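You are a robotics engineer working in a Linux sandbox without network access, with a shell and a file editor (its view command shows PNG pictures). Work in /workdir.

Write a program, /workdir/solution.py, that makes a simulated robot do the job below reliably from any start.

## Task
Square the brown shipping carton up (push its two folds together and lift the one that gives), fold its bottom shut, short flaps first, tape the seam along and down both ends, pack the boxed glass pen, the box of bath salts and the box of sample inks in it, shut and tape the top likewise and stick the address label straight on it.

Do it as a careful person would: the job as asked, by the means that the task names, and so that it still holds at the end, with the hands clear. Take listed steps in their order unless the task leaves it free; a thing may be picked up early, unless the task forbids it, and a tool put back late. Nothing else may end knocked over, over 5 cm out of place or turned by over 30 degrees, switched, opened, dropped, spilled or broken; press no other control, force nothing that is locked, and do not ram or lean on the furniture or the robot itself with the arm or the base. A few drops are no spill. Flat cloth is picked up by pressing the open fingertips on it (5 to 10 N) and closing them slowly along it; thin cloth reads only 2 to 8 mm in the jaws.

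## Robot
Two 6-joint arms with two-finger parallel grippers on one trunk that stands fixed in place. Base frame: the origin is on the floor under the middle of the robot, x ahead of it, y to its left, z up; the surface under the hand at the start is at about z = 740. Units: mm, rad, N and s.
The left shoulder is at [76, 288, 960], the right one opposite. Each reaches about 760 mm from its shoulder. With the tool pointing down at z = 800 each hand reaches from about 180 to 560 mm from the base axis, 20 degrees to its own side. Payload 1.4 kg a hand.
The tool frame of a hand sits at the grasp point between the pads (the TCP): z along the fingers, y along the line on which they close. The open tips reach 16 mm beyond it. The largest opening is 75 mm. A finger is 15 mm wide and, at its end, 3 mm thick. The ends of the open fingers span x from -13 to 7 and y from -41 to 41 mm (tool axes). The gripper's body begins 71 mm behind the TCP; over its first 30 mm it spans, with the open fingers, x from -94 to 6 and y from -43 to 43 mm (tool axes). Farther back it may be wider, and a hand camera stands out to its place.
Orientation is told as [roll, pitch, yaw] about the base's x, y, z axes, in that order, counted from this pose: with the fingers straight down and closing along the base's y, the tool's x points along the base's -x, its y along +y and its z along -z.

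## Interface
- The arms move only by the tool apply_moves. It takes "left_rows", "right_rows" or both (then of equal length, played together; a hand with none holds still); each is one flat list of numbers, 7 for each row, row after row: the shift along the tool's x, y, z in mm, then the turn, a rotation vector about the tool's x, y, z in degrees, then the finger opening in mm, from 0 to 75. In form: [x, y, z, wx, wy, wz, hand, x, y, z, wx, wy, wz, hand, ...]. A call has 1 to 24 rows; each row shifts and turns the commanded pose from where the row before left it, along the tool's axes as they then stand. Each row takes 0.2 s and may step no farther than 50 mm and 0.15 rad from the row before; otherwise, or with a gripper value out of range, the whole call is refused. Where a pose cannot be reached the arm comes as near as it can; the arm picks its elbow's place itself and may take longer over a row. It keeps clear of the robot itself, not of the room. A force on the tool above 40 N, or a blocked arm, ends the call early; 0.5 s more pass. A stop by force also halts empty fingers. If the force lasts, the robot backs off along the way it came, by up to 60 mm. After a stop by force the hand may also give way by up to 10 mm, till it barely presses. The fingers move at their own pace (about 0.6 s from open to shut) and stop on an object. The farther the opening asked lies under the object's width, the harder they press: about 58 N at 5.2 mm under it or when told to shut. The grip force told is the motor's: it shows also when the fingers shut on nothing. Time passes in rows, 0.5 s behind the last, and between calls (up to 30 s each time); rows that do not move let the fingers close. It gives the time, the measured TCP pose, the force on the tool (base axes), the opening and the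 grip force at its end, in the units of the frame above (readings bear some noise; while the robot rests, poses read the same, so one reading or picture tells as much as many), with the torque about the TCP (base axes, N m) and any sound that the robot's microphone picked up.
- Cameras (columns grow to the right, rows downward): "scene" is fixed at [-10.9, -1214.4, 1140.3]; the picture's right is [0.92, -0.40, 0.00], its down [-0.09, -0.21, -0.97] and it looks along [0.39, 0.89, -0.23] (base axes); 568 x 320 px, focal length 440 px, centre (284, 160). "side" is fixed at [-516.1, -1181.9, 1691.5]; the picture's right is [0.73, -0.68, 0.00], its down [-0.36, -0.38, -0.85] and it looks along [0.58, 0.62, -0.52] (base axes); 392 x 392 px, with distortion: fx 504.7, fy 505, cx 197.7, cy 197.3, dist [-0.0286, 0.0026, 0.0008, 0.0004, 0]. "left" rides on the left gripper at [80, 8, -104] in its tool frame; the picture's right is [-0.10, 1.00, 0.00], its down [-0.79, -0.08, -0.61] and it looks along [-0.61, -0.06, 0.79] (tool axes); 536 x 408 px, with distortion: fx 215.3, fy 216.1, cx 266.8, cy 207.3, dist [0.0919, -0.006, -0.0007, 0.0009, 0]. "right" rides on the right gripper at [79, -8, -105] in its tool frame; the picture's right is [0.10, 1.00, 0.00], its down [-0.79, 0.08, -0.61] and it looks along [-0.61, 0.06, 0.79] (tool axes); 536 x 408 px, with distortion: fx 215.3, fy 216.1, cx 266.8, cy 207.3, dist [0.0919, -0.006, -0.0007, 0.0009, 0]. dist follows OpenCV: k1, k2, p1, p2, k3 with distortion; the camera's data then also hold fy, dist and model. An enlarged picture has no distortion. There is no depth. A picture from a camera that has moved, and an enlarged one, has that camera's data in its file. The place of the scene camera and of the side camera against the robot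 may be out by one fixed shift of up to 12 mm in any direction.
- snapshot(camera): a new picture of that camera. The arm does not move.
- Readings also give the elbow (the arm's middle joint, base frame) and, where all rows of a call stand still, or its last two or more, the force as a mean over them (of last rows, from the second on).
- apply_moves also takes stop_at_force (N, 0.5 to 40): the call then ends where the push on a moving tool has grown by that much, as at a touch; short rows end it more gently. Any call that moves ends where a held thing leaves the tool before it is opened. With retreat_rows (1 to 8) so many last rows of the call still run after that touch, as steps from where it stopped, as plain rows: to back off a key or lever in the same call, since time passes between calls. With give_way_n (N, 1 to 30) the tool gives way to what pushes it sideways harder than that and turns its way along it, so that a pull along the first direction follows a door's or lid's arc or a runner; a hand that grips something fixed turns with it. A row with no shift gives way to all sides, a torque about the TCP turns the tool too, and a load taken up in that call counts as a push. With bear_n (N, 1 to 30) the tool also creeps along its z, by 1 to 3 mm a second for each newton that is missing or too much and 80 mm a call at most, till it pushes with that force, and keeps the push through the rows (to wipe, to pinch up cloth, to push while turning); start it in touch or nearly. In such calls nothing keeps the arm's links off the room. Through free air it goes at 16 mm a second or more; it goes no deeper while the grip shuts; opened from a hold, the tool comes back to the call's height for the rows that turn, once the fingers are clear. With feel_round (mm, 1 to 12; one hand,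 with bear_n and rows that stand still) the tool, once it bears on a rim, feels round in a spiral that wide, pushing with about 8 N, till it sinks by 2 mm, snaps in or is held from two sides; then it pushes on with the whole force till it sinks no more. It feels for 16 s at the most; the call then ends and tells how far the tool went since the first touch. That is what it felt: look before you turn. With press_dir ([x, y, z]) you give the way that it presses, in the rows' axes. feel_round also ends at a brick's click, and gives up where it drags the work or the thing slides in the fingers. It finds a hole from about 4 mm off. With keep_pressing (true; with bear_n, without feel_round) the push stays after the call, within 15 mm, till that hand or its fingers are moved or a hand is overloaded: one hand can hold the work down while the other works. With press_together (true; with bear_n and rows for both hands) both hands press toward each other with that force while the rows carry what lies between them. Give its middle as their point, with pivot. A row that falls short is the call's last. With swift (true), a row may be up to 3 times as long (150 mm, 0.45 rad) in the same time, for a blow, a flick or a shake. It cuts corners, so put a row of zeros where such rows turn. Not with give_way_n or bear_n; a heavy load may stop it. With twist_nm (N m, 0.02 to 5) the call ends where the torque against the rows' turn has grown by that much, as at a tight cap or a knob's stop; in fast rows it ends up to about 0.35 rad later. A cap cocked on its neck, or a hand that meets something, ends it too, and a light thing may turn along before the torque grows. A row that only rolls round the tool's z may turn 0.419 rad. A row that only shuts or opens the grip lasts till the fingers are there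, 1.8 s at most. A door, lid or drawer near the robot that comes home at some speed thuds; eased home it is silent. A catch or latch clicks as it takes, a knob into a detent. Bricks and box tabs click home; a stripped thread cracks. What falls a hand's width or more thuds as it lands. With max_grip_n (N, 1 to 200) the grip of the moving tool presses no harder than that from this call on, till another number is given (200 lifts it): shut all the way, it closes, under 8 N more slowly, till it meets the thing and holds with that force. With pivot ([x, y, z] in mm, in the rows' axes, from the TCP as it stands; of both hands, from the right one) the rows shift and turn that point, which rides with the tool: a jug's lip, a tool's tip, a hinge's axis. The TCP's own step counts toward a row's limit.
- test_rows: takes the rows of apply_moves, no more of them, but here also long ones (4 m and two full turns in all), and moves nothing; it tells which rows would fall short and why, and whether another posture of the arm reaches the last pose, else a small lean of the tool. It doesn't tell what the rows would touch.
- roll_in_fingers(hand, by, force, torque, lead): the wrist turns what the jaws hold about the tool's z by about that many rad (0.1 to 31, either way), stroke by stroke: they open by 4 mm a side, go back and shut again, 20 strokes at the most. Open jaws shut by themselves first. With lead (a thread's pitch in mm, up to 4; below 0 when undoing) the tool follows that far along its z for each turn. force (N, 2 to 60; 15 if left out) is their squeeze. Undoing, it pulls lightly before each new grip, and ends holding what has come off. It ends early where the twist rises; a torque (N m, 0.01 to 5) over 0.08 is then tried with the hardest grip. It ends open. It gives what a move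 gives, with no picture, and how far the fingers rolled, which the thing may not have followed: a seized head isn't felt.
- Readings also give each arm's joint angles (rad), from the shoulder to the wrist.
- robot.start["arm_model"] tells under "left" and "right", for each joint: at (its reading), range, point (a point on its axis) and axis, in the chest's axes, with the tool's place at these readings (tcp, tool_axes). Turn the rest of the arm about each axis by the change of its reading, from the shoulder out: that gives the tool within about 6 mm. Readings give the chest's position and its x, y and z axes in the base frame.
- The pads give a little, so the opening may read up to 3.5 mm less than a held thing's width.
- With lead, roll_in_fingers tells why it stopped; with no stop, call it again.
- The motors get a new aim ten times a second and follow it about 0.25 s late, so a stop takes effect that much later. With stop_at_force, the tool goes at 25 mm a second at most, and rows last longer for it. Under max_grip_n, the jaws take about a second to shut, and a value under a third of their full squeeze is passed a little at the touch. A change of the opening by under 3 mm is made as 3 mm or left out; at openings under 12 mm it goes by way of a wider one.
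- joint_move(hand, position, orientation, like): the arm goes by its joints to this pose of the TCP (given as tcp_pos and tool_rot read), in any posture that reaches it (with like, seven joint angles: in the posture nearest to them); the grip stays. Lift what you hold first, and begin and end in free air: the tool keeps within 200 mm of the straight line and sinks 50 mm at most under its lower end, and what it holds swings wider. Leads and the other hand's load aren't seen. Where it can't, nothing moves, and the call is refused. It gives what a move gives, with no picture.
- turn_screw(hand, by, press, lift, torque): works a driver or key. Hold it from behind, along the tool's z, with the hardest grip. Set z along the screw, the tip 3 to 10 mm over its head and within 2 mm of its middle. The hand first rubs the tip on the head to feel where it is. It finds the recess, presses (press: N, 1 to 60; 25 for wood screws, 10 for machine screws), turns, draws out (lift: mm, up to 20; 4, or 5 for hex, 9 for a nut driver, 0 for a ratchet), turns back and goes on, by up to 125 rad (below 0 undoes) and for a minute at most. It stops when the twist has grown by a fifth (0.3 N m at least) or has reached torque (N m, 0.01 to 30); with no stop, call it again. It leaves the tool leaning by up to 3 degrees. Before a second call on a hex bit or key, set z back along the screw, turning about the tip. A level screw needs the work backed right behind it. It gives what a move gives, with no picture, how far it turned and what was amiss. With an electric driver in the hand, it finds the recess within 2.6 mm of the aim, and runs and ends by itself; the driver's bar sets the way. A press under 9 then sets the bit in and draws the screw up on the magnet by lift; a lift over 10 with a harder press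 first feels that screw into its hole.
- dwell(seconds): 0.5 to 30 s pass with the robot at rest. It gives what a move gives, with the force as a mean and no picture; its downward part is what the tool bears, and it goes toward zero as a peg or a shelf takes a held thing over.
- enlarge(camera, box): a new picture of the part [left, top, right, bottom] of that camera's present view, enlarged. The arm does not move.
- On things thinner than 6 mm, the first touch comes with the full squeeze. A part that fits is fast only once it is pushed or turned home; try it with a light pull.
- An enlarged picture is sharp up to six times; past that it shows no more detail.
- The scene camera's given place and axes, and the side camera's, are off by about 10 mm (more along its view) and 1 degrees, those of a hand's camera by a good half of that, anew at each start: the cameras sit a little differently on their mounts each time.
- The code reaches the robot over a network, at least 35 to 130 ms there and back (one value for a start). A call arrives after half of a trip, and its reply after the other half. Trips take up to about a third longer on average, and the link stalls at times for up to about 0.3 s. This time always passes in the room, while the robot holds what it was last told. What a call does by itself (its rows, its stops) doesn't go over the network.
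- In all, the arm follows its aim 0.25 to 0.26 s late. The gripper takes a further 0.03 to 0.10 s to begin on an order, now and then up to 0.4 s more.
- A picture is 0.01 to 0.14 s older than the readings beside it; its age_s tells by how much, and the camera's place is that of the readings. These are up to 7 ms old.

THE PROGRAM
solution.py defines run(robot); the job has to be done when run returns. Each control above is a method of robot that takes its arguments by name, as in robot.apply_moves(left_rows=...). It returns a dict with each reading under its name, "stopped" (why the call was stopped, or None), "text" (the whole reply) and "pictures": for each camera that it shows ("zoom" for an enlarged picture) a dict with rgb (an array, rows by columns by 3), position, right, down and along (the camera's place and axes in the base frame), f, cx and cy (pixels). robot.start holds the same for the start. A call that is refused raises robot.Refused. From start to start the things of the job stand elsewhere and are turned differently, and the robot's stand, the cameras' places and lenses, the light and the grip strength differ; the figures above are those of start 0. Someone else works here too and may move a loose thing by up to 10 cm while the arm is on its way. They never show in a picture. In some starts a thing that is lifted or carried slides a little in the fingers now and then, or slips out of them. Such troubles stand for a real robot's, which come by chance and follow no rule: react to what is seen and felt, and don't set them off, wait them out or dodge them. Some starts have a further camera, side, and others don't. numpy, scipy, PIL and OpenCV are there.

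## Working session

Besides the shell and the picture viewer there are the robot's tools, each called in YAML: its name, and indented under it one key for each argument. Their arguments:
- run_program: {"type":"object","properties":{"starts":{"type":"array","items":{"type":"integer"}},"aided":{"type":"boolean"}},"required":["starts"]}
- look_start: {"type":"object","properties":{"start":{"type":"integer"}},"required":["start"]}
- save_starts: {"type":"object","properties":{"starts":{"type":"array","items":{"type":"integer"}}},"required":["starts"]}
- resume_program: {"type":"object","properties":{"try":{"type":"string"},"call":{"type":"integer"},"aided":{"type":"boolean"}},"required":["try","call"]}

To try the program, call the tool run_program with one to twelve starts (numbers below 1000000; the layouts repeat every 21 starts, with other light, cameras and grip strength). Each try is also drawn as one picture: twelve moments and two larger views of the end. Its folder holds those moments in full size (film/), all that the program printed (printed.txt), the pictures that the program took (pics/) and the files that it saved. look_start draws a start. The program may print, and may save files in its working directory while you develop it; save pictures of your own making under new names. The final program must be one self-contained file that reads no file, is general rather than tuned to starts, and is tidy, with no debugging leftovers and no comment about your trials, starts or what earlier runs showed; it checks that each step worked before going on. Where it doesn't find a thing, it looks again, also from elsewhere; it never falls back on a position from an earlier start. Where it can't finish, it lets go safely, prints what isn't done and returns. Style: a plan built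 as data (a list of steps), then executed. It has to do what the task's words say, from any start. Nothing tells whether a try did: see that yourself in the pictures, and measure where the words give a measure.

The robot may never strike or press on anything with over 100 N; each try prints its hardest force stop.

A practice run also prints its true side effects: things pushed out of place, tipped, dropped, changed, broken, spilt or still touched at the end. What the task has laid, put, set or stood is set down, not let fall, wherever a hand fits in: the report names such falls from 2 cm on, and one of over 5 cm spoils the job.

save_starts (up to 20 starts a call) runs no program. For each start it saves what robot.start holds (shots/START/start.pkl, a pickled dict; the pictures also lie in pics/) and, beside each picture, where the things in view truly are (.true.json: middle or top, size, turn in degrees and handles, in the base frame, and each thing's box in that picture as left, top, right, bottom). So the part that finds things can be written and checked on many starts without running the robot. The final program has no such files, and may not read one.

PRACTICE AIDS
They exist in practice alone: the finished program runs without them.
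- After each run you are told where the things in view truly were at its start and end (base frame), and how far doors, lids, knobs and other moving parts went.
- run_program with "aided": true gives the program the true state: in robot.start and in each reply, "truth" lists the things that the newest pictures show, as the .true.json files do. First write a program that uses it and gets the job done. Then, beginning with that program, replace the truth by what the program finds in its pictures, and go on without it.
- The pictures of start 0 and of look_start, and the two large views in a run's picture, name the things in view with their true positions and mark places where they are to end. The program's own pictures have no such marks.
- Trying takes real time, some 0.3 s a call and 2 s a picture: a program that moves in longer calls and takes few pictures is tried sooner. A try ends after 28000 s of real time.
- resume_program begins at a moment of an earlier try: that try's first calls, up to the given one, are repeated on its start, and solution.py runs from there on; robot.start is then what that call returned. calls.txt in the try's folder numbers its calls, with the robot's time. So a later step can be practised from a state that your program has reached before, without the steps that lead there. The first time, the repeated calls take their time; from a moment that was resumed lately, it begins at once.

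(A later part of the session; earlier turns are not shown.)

```bash
cd /workdir && wc -l src/*.py && cat dev/aid.py && cat build.sh
```

```text
   239 src/arm.py
   151 src/calib.py
   113 src/cam.py
   170 src/carrying.py
    98 src/carton.py
   147 src/fit.py
   305 src/handling.py
   446 src/job.py
   243 src/kin.py
    96 src/label.py
    61 src/packing.py
   375 src/rig.py
   239 src/sight.py
   123 src/taping.py
    94 src/things.py
  2900 total
# ---- development: logging, checkpoints, truth as a safety net ----
RESUME=None; STOP_AFTER=None; AID=True; JOB=None; PEEK=True
TK={'pen':'pen','bath salts':'bath_salts','inks':'sample_inks','tape gun':'red_tape_gun','label':'address_label'}
def carton_of(t):
    if 'c' in t: return flat(*t['c']['centre'][:2],t['c']['yaw'])
    w=t.get('c_back_wall') or t['c_right_wall']; yaw=heading(-np.array(w['axis']))-90
    T=flat(*w['pivot'][:2],yaw); return T@pose([-265 if 'c_back_wall' in t else -115,0,0])
def aided(): return bool(TAP.truth) and not globals().get('DRY') and hasattr(JOB,'G')
def tframe(th,like=None):
    t=TAP.truth.get(TK[th.name])
    if t is None: return None
    f=JOB.G@pose(t['centre'],rot(Z,t['yaw']+90*(th.name=='label')))
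    if like is not None and th.name!='tape gun' and f[:3,0]@like[:3,0]<0: f=nudged(f,[0,0,180])
    return f
def brief(c): return f"{c.site.round(1).tolist()} up{c.frame[2,2]:.2f} c{c.corner:.1f} "+' '.join(str([int(round(c.flaps[w,e])) for w in WALLS]).replace(' ','') for e in (-1,1))
def _note(self,tag,*more):
    if globals().get('DRY'): return
    rig=JOB.rig; t=TAP.truth.get('address_label')
    log('  .',tag,*[np.round(np.array(m,float),1).tolist() for m in more],*[f"{a.name[0]}{apply(a.tool,TIP)-apply(a.target,TIP)}" for a in rig.arms],'|',brief(truth_carton(G=JOB.G)) if aided() else '',
        *([t['centre'],t['yaw'],t['tilt'],t['foot_top_z']] if t and isinstance(self,Labelling) else []))
    if PEEK and tag in ('arrived','label taken','laid','pinned','dabbed','lowered'):
        for a in rig.arms: rig.look(a)
for _c in (Handling,Taping,Packing,Labelling,Job): _c.note=_note
def record(kind,**d):
    os.makedirs('cases',exist_ok=True); dump(dict(kind=kind,G=getattr(JOB,'G',None),truth=TAP.truth,others={k:v for k,v in JOB.rig.obstacles.items()},table=JOB.sight.table,**d),f'cases/{TAP.n:04d}_{kind}.pkl')
def wrap_method(cls,name):
    def deco(f):
        real=getattr(cls,name); setattr(cls,name,lambda self,*a,**k: f(real,self,*a,**k))
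    return deco
@wrap_method(Sight,'measure')
def _(real,self,guesses,flaps=()):
    n=len(LOOKS); t0=time.process_time()
    if aided() and AID:
        pictures=[self.rig.watch(arm,guesses[0].corners(),(290,400),(40,75)) for arm in self.rig.arms]
        c=self.carton_in(pictures,guesses)
        if c: c.flaps.update({flap:flap_angle(pictures,c,flap) for flap in flaps})
    else:
        try: c=real(self,guesses,flaps)
        except Trouble: c=None
    t=truth_carton(G=JOB.G) if aided() else None
    record('carton',looks=LOOKS[n:],guesses=guesses,flaps=flaps,found=c,true=t)
    log('  seen',c and brief(c),f'cpu{time.process_time()-t0:.0f}')
    if t is not None:
        ok=c is not None and c.up==t.up and np.abs(c.site-t.site).max()<8 and abs(c.corner-t.corner)<4 and max(abs(c.flaps[k]-t.flaps[k]) for k in t.flaps)<8
        log('  true',brief(t),'' if ok else 'BAD')
        if not ok and AID: c=t.at(t.site) if abs(t.frame[2,2]-t.up)<.02 else t
    if c is None: raise Trouble('the carton is not found')
    return c
def _against_truth(self,thing,what):
    f=tframe(thing,thing.frame) if aided() else None
    if f is None: return log('  '+what,thing.name,thing.frame[:2,3],round(heading(thing.frame[:,0])))
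    d=inv(f)@thing.frame; bad=np.linalg.norm(d[:2,3])>9 or abs(heading(d[:,0]))>6
    log('  '+what,thing.name,thing.frame[:2,3],round(heading(thing.frame[:,0])),'err',d[:3,3],round(heading(d[:,0]),1),'tilt',TAP.truth[TK[thing.name]]['tilt'],'BAD'*int(bad))
    if bad and AID and TAP.truth[TK[thing.name]]['n']==TAP.n: self.place(thing,thing.lying(*f[:2,3],heading(f[:,0])))
@wrap_method(Sight,'search')
def _(real,self,thing,pictures=()):
    n=len(LOOKS); before=thing.frame
    try: real(self,thing,pictures)
    except Trouble:
        log('  search FAILED',thing.name)
        if not (aided() and AID): raise
        f=tframe(thing); self.place(thing,thing.lying(*f[:2,3],heading(f[:,0])))
    record('search',looks=[p.n for p in pictures]+LOOKS[n:],name=thing.name,before=before,found=thing.frame); _against_truth(self,thing,'search')
@wrap_method(Sight,'relook')
def _(real,self,arm,thing):
    n=len(LOOKS); before=thing.frame; r=real(self,arm,thing)
    record('relook',looks=LOOKS[n:n+1],name=thing.name,before=before,found=thing.frame); _against_truth(self,thing,f'relook {int(r)}'); return r
@wrap_method(Sight,'grasp_of')
def _(real,self,arm,thing):
    n=len(LOOKS); g=real(self,arm,thing); old=thing.grasp if thing.seen_grasp is None else thing.seen_grasp; record('grasp',looks=LOOKS[n:],name=thing.name,before=old,found=g)
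    t=TAP.truth.get(TK[thing.name]) if aided() else None; d=None if g is None else inv(g)@old
    log('  grasp0' if thing.seen_grasp is None else '  grasp',thing.name,*(['unseen'] if g is None else [d[:3,3],np.degrees(logm(d[:3,:3]))]),'w',arm.width,*(['true-old',apply(JOB.G,t['centre'])-(arm.tool@inv(thing.grasp))[:3,3],t['tilt']] if t else []))
    return g
@wrap_method(Sight,'taped')
def _(real,self,carton):
    n=len(LOOKS); r=real(self,carton); record('taped',looks=LOOKS[n:],carton=carton,found=r); log('  taped',r); return r or (aided() and AID)
@wrap_method(Sight,'inside')
def _(real,self,arm,thing,carton):
    n=len(LOOKS); r=real(self,arm,thing,carton); record('inside',looks=LOOKS[n:],carton=carton,name=thing.name,before=thing.frame,found=r)
    f=tframe(thing) if aided() else None
    if f is None: log('  inside',thing.name,r); return r
    d=inv(floor_of(truth_carton(G=JOB.G)))@f; log('  inside',thing.name,r,d[:3,3],round(wrap(heading(d[:,0]),180)),TAP.truth[TK[thing.name]]['tilt'])
    return (np.abs(d[:2,3]).max()<75 and d[2,3]<100) if AID else r
@wrap_method(Job,'survey')
def _(real,self):
    self.G=self.calibration.carton@inv(carton_of(TAP.truth)) if TAP.truth else np.eye(4)
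    log('  calib',self.calibration.place,*[a.errors[:11] for a in self.rig.arms]); real(self)
    log('  table',self.sight.table[:2,3],round(heading(self.sight.table[:,0]),1),'board',self.rig.obstacles['room'][0].frame[:2,3])
@wrap_method(Job,'choose_sites')
def _(real,self):
    real(self); log('  sites',{k:v.tolist() for k,v in self.sites.items()},self.slants,{k:v.tolist() for k,v in self.stands.items()},self.landings[TOP])
@wrap_method(Job,'labelled')
def _(real,self):
    r=real(self)
    if self.label_laid: log('  labelled',r,TAP.truth.get('address_label'))
    return r
_print0=print
def print(*a,**k):
    e=sys.exc_info()[1]
    if 'file' not in k and 'TAP' in globals(): log('PRINT',*a,*(['@','>'.join(f.name for f in traceback.extract_tb(e.__traceback__)[1:])] if e else []))
    if 'file' not in k and e is not None and not isinstance(e,(Trouble,StopIteration)) and sys._getframe(1).f_code.co_name=='work': raise e
    _print0(*a,**k)
_work0=work
def work(job,step):
    k=(PLAN+TIDYING).index(step); log('STEP',k,step.name); t0=time.process_time(); ok=_work0(job,step)
    log('  end',ok,f'cpu{time.process_time()-t0:.0f}'); job.next=k+1
    if k>=2: job.calibration.views=[]
    if ok and k>=2 and not globals().get('DRY'): checkpoint(job,f's{k+1}')
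    if (not ok and STOP_ON_FAIL) or k==STOP_AFTER: raise StopIteration
    return ok
STOP_ON_FAIL=True
_run0=run; _Job0=Job.__init__
def run(robot):
    global JOB
    job=begin(robot,RESUME)
    for steps in (PLAN,TIDYING): steps[:]=[s._replace(do=getattr(Job,s.do.__name__),done=getattr(Job,s.done.__name__)) for s in steps]
    def init(self,robot):
        global JOB
        JOB=self
        if job: self.slants={}; self.stands={}; self.landings={}; self.attempt=0; vars(self).update(vars(job)); vars(self.carrying).setdefault('lost',[])
        else: _Job0(self,robot)
    Job.__init__=init
    if job:
        _w=globals()['work']; globals()['work']=lambda j,s: (PLAN+TIDYING).index(s)<job.next or _w(j,s)
    try: _run0(TAP)
    except StopIteration: print('stopped after step',JOB.next-1)
    except Exception: print(traceback.format_exc()[-900:])
#!/bin/bash
# build.sh [extra files...]: sources + harness + extras -> solution.py ; no extras = final program
cd /workdir
python3 - "$@" <<'P'
import sys,re
parts=[open('src/'+f).read().strip('\n') for f in open('src/ORDER').read().split()]
if len(sys.argv)>1: parts+=[open(f).read().strip('\n') for f in ['dev/harness.py']+sys.argv[1:]]
s='\n\n\n'.join(parts)+'\n'
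if len(sys.argv)==1: s=re.sub(r'\n *self\.note\(.*','',s)
compile(s,'solution.py','exec'); open(__import__('os').environ.get('OUT','solution.py'),'w').write(s)
P
```

```bash
cd /workdir && cat src/arm.py
```

```text
# ----------------------------------------------------------------------------------------------------------------------
# The arms
# ----------------------------------------------------------------------------------------------------------------------

HANDS = ("left", "right")
JOINTS = [0, 1, 3, 4, 5, 6]
STIFFNESS = np.array([80.0, 80, 80, 10, 10, 10])                  # N m per rad
FRICTION = np.radians([0.18, 0.65, 0.4, 0.25, 0.45, 0.35])        # how far a moving joint trails its aim
PLAY = np.radians([0.11, 0.045, 0.05, 0.04, 0.03, 0.07])          # how far a link trails its motor
SAG = np.radians([0, 0.045, 0, 0.3, 0.3, 0.3])                    # rad per N m
LINK_MASSES = np.array([1.4, 1.0, 0.45, 0.4, 0.9])
DRIFT = np.array([[4.3, 0, -0.75], [0, -2.0, 0], [0, 0.45, 0]])   # mm by which the tool shifts per degree of the wrist's offsets
ERROR_SPREAD = np.r_[0.5, 0.5, 0.5, 3, 3, 3, 3, 3, 4, 0.3, 0.3, 0.7, 0.7, 0.7, 0.3, 0.3, 0.3]   # joints, base, camera mount
FINGER = np.array([[-37.7, 0, -30], [-25.4, 0, -10], [-12.3, 0, 8], [-4, 0, 16], [6.2, 0.9, 16], [6.6, 2.7, 8],
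                   [6, 6.7, -12], [6.6, 11, -24], [6.6, 16.1, -36], [5.9, 22, -48]])
FINGER_BASES = (np.array([[6.1, 22.6, -56], [6, 24.2, -70], [-25, 24.4, -70]]),
                np.array([[7.9, 22.8, -56], [6.4, 24, -62], [-25, 24, -62]]))
FINGER_BALLS = np.array([[3, 1.5, 12, 4], [-3, 1.5, 12, 4], [1, 2.5, 3, 5], [-10, 2.5, 3, 5], [0, 4, -10, 6],
                         [-18, 4, -10, 6], [-2, 7, -26, 8], [-26, 6, -26, 8], [-6, 11, -42, 12], [-36, 10, -44, 12],
                         [-6, 12, -60, 12], [-32, 12, -60, 12], [-58, 12, -60, 12], [-82, 12, -62, 12]])
PALM_BALLS = np.array([[x, y, -86, 18] for x in (-78, -44, -10) for y in (-27, 0, 27)]
                      + [[-44, 0, -120, 36], [5, 0, -123, 9], [28, 0, -119, 9], [52, 0, -115, 9], [84, 0, -110, 22]])
TIP = np.array([1.0, 0, 16])
TIP_CORNERS = np.vstack([FINGER[2:6], FINGER[4:6] * [1, -1, 1]]) - TIP


def read_pose(reply, name):
    return pose(reply[name + "_tcp_pos"], Rotation.from_euler("xyz", reply[name + "_tool_rot"]).as_matrix() @ DOWN)


class Arm:
    """One arm. Its angles are those of its links; the motors read them with the errors found by calibration."""

    def __init__(self, name, start):
        self.name, self.side = name, 1 if name == "left" else -1
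        model, chest = start["arm_model"][name], pose(start["chest position"], np.array(start["chest axes"]).T)
        tool = np.array(model["tool_axes"])
        low, high = np.array(model["range"])[JOINTS].T
        self.motors = Chain(np.array(model["at"])[JOINTS], apply(chest, np.array(model["point"])[JOINTS]),
                            np.array([chest[:3, :3] @ unit(model["axis"][j]) for j in JOINTS]),
                            chest @ pose(model["tcp"], axes(tool[2], tool[0])), low, high)
        self.mount = pose([79.2, 7.7 * self.side, -104.5], axes([-0.61, -0.06 * self.side, 0.79], [-0.1 * self.side, 1, 0]))
        self.lens, self.grey = Picture(start["pictures"][name]), np.array([128.0, 126, 116])
        self.grip, self.mounted = 75.0, False
        self.unload()
        self.way = np.zeros(6)
        self.errors = np.zeros(len(ERROR_SPREAD))
        self.read(start)
        self.calibrate(self.errors)
        self.resume()

    def read(self, reply):
        self.reading = read_pose(reply, self.name)
        self.angles = np.array(reply[self.name + "_joint angles"])[JOINTS]
        self.force = np.array(reply[self.name + "_contact_force"])
        self.width = reply[self.name + "_grip_width"]

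    def unload(self):
        """The hand holds nothing. A load has balls that fill it, a weight and a middle, in the tool's frame."""
        self.held, self.weight, self.middle = np.zeros((0, 4)), 0.0, np.zeros(3)

    def has_lost_load(self):
        return self.weight > 0 and self.width < 10

    @contextmanager
    def supposing(self, **state):
        """For planning, lets the arm be in another state for a while."""
        before = {name: getattr(self, name) for name in state}
        vars(self).update(state)
        try:
            yield
        finally:
            vars(self).update(before)

    def resume(self):
        """Takes the place where the arm stands as its aim."""
        self.sent, self.goal, self.way = self.reading, self.q, np.zeros(6)
        self.relax()

    def relax(self):
        """Drops the pushes and the corrections that its aim holds."""
        self.lead, self.push, self.thrust = np.zeros(6), np.zeros(6), np.zeros(3)

    def base(self, errors):
        foot = pose(self.motors.points[0])
        return foot @ twist(np.r_[errors[6:11], 0]) @ inv(foot)

    def calibrate(self, errors):
        if hasattr(self, "goal"):
            self.goal = self.links(self.goal - self.offset(self.goal, self.errors), errors)
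        self.errors, m, base = errors, self.motors, self.base(errors)
        offset, margin = np.radians(errors[:6]), np.array([0.1, 0.1, 0.08, 0.05, 0.05, 0.06])
        self.chain = Chain(m.q0, apply(base, m.points), m.spins @ base[:3, :3].T, base @ m.tool,
                           np.maximum(m.low + np.maximum(offset, 0) + margin, [-9, -9, 0.5, -9, -9, -9]), m.high + np.minimum(offset, 0) - margin)
        self.camera = self.mount @ twist(errors[11:])
        p = self.chain.points
        crook = p[2] + 60 * unit(unit(p[2] - p[1]) + np.cross(unit(p[3] - p[2]), self.chain.spins[2]))
        links = [(1, p[1] + s * (p[2] - p[1]), 42) for s in (0, 0.25, 0.5, 0.75, 1)]
        links += [(2, crook + s * (p[3] - crook), 38) for s in np.linspace(0, 1, 6)]
        wrist = p[5] + self.chain.spins[5] * np.dot(p[4] - p[5], self.chain.spins[5])
        links += [(3, p[3], 42), (3, (p[3] + p[4]) / 2, 38), (3, wrist + 58 * unit(p[4] - wrist), 40), (4, wrist, 42)]
        self.link_of = np.array([j for j, _, _ in links])
        self.link_balls = np.array([[*centre, radius] for _, centre, radius in links])

    def drift(self, errors):
        return errors[3:6] @ DRIFT * [1, self.side, 1]

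    def offset(self, q, errors):
        """How far links at these angles stand from what their motors read."""
        jacobian = self.motors.jacobians(q)[1][0] * np.c_[[1, 1, 1, 1300, 1300, 1300]]
        return np.radians(errors[:6]) + np.linalg.solve(jacobian @ jacobian.T + 2500 * np.eye(6), np.r_[self.drift(errors), 0, 0, 0]) @ jacobian

    def links(self, bent, errors):
        q = bent + self.offset(bent, errors)
        for _ in range(2):
            q = 0.25 * q + 0.75 * (bent + self.offset(q, errors))
        return q

    def sag(self, q):
        """How far gravity bends each joint beyond its motor."""
        m = self.motors
        links = m.motions(q)[0]
        p = (links[:, :3, :3] @ m.points[..., None])[..., 0] + links[:, :3, 3]
        spins = (links[:, :3, :3] @ m.spins[..., None])[..., 0]
        middles = np.vstack([(p[1:4] + p[2:5]) / 2, p[5], apply(links[5] @ m.tool, [[-30, 0, -90], self.middle])])
        masses = np.triu(np.ones((6, 6)), -1) * np.r_[LINK_MASSES, self.weight / 9.81]
        moment = masses @ middles - masses.sum(axis=1, keepdims=True) * p
        return SAG * 9.81e-3 * (moment[:, 0] * spins[:, 1] - moment[:, 1] * spins[:, 0])

    @property
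    def bent(self):
        """The links' angles, but for the calibrated offsets."""
        return self.angles + self.sag(self.angles) - PLAY * self.way

    @property
    def q(self):
        return self.links(self.bent, self.errors)

    @property
    def tool(self):
        return self.chain.forward(self.q)

    @property
    def target(self):
        return self.chain.forward(self.goal)

    def aim(self, q):
        """The pose to command so that the links come to these angles."""
        motor = q - self.offset(q, self.errors)
        motor = motor - self.sag(motor) + (FRICTION + PLAY) * self.way + self.lead + self.push
        motor = motor + self.bend_for(q, self.weight * Z, self.middle)
        return self.motors.forward(np.clip(motor, self.motors.low + 0.01, self.motors.high - 0.01))

    def bend_for(self, q, force, at=TIP):
        """How far the joints' aims must lie ahead for a point of the tool to push with this force."""
        tools, jacobians = self.chain.jacobians(q)
        forces = np.broadcast_to(force, (len(tools), 3))
        wrenches = np.hstack([forces, np.cross(tools[:, :3, :3] @ at, forces)])
        return (wrenches[:, None] @ jacobians).reshape(np.shape(q)) * 1e-3 / STIFFNESS

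    def lag(self, at=TIP):
        """How far a point of the tool is from where it is wanted, and the force that would make up for it."""
        error = apply(self.target, at) - apply(self.tool, at)
        bends = self.bend_for(np.tile(self.goal, (3, 1)), np.eye(3), at)
        return error, np.linalg.solve(1e3 * bends * STIFFNESS @ bends.T, error)

    def hand_balls(self, grip=None):
        """The balls that fill the hand, those of the fingertips last."""
        finger = FINGER_BALLS[::-1] + [0, (self.grip if grip is None else grip) / 2, 0, 0]
        return np.vstack([PALM_BALLS, np.stack([finger, finger * [1, -1, 1, 1]], axis=1).reshape(-1, 4)])

    def balls(self, qs, grip=None):
        """Centres and radii of the balls that fill the arm, the hand and what it holds, for rows of angles."""
        links = self.chain.motions(qs)
        hand = moved(self.chain.tool, np.vstack([self.held, self.hand_balls(grip)]))
        frames = links[:, self.link_of]
        arm = (frames[..., :3, :3] @ self.link_balls[:, :3, None])[..., 0] + frames[..., :3, 3]
        tool = hand[:, :3] @ links[:, 5, :3, :3].transpose(0, 2, 1) + links[:, 5, None, :3, 3]
        return np.concatenate([arm, tool], axis=1), np.r_[self.link_balls[:, 3], hand[:, 3]]

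    def commanded_balls(self, qs, grip=None):
        """The balls as the robot's own guard against collisions takes them: by the motors' aims, wider, without the load."""
        if self.weight:
            qs = qs + self.bend_for(qs, self.weight * Z, self.middle)
        centres, radii = self.balls(qs - np.radians(self.errors[:6]), grip)
        links = len(self.link_balls)
        own = np.r_[:links, links + len(self.held):len(radii)]
        return centres[:, own] - self.errors[6:9] - self.drift(self.errors), radii[own] + np.where(own < links, 11, 2)

    def finger_outline(self, opening):
        """The outline of both fingers as the hand's camera sees it, in the tool's frame, dark on its right."""
        outlines = []
        for base, side in zip(FINGER_BASES, (self.side, -self.side)):
            points = (np.vstack([FINGER, base]) + [0, opening / 2, 0]) * [1, side, 1]
            outlines.append(points if side > 0 else points[::-1])
        return outlines

    def find_mount(self, picture):
        """Finds where the camera sits on the hand from the outline of the open fingers."""
        outline = apply(inv(self.mount), np.vstack([chain_of(o) for o in self.finger_outline(self.width)]))
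        darkness, picture.hidden[:] = -picture.rgb.mean(axis=2) / 70, False
        index, part = along(outline, 6)
        way = outline[index, 1] - outline[index, 0]
        points = outline[index, 0] + part[:, None] * way
        normal = (picture.project(points + 0.01 * way) - picture.project(points))[:, ::-1] * [-1, 1]
        normal *= 3 / np.linalg.norm(normal, axis=1, keepdims=True)
        shifts = np.mgrid[-14:14.1:1, -14:14.1:1, -21:21.1:1.5].reshape(3, -1).T
        pixels = picture.project((points - shifts[:, None]).reshape(-1, 3)).reshape(len(shifts), -1, 2)
        soft = cv2.GaussianBlur(darkness, (0, 0), 1)
        contrast = np.clip(sample(soft, pixels + normal) - sample(soft, pixels - normal), -0.5, 0.5).mean(axis=1)
        x = np.r_[shifts[contrast.argmax()], 0, 0, 0]
        for search, scale in ((4, 0.8), (3, 0.5), (2, 0.3)):
            edges = Edges(picture, darkness, apply(inv(twist(x)), outline), search, 0.05, spacing=3)
            x, _ = solve(lambda x: edges.residuals(apply(inv(twist(x)), outline)), x, [6, 6, 8, 0.35, 0.35, 0.35], scale=scale)
        if edges.support(apply(inv(twist(x)), outline)).sum() > 0.65 * edges.expected.sum():
            self.mount, self.mounted = self.mount @ twist(x), True
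            self.calibrate(self.errors)
        return self.mounted

    def own_mask(self, picture):
        """The pixels of the hand's camera that show the hand itself."""
        mask = np.zeros((picture.height, picture.width), np.uint8)
        corners = np.array([[x, y, z] for x in (8, -94) for y in (-46, 46) for z in (-60, -104)])
        for points in self.finger_outline(self.width) + [corners]:
            pixels = picture.project(apply(inv(self.camera), points))
            cv2.fillConvexPoly(mask, cv2.convexHull(pixels.round().astype(np.int32)), 1)
        return cv2.dilate(mask, np.ones((9, 9), np.uint8)) > 0

    def aimed(self, eyes, at, rolls, above):
        """The tool's poses that put its camera at these eyes, with a point so many degrees above the picture's middle."""
        sights = unit(at - eyes)
        rights = unit(np.cross(unit((at - self.chain.points[0]) * [1, 1, 0]) + 0.6 * Z, sights))
        turns = np.stack([rights, np.cross(sights, rights), sights], axis=-1) @ spun(Z, np.radians(rolls)) @ spun(X, -np.radians(above))
        return poses_of(eyes, turns) @ inv(self.camera)

    def follow(self, poses):
        """Joint angles along a row of poses, or None where the arm cannot follow it."""
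        qs, slack = self.chain.inverse(poses)
        return qs if slack.min() > -0.03 and np.abs(np.diff(np.vstack([self.goal, qs]), axis=0)).max() < 0.7 else None
```

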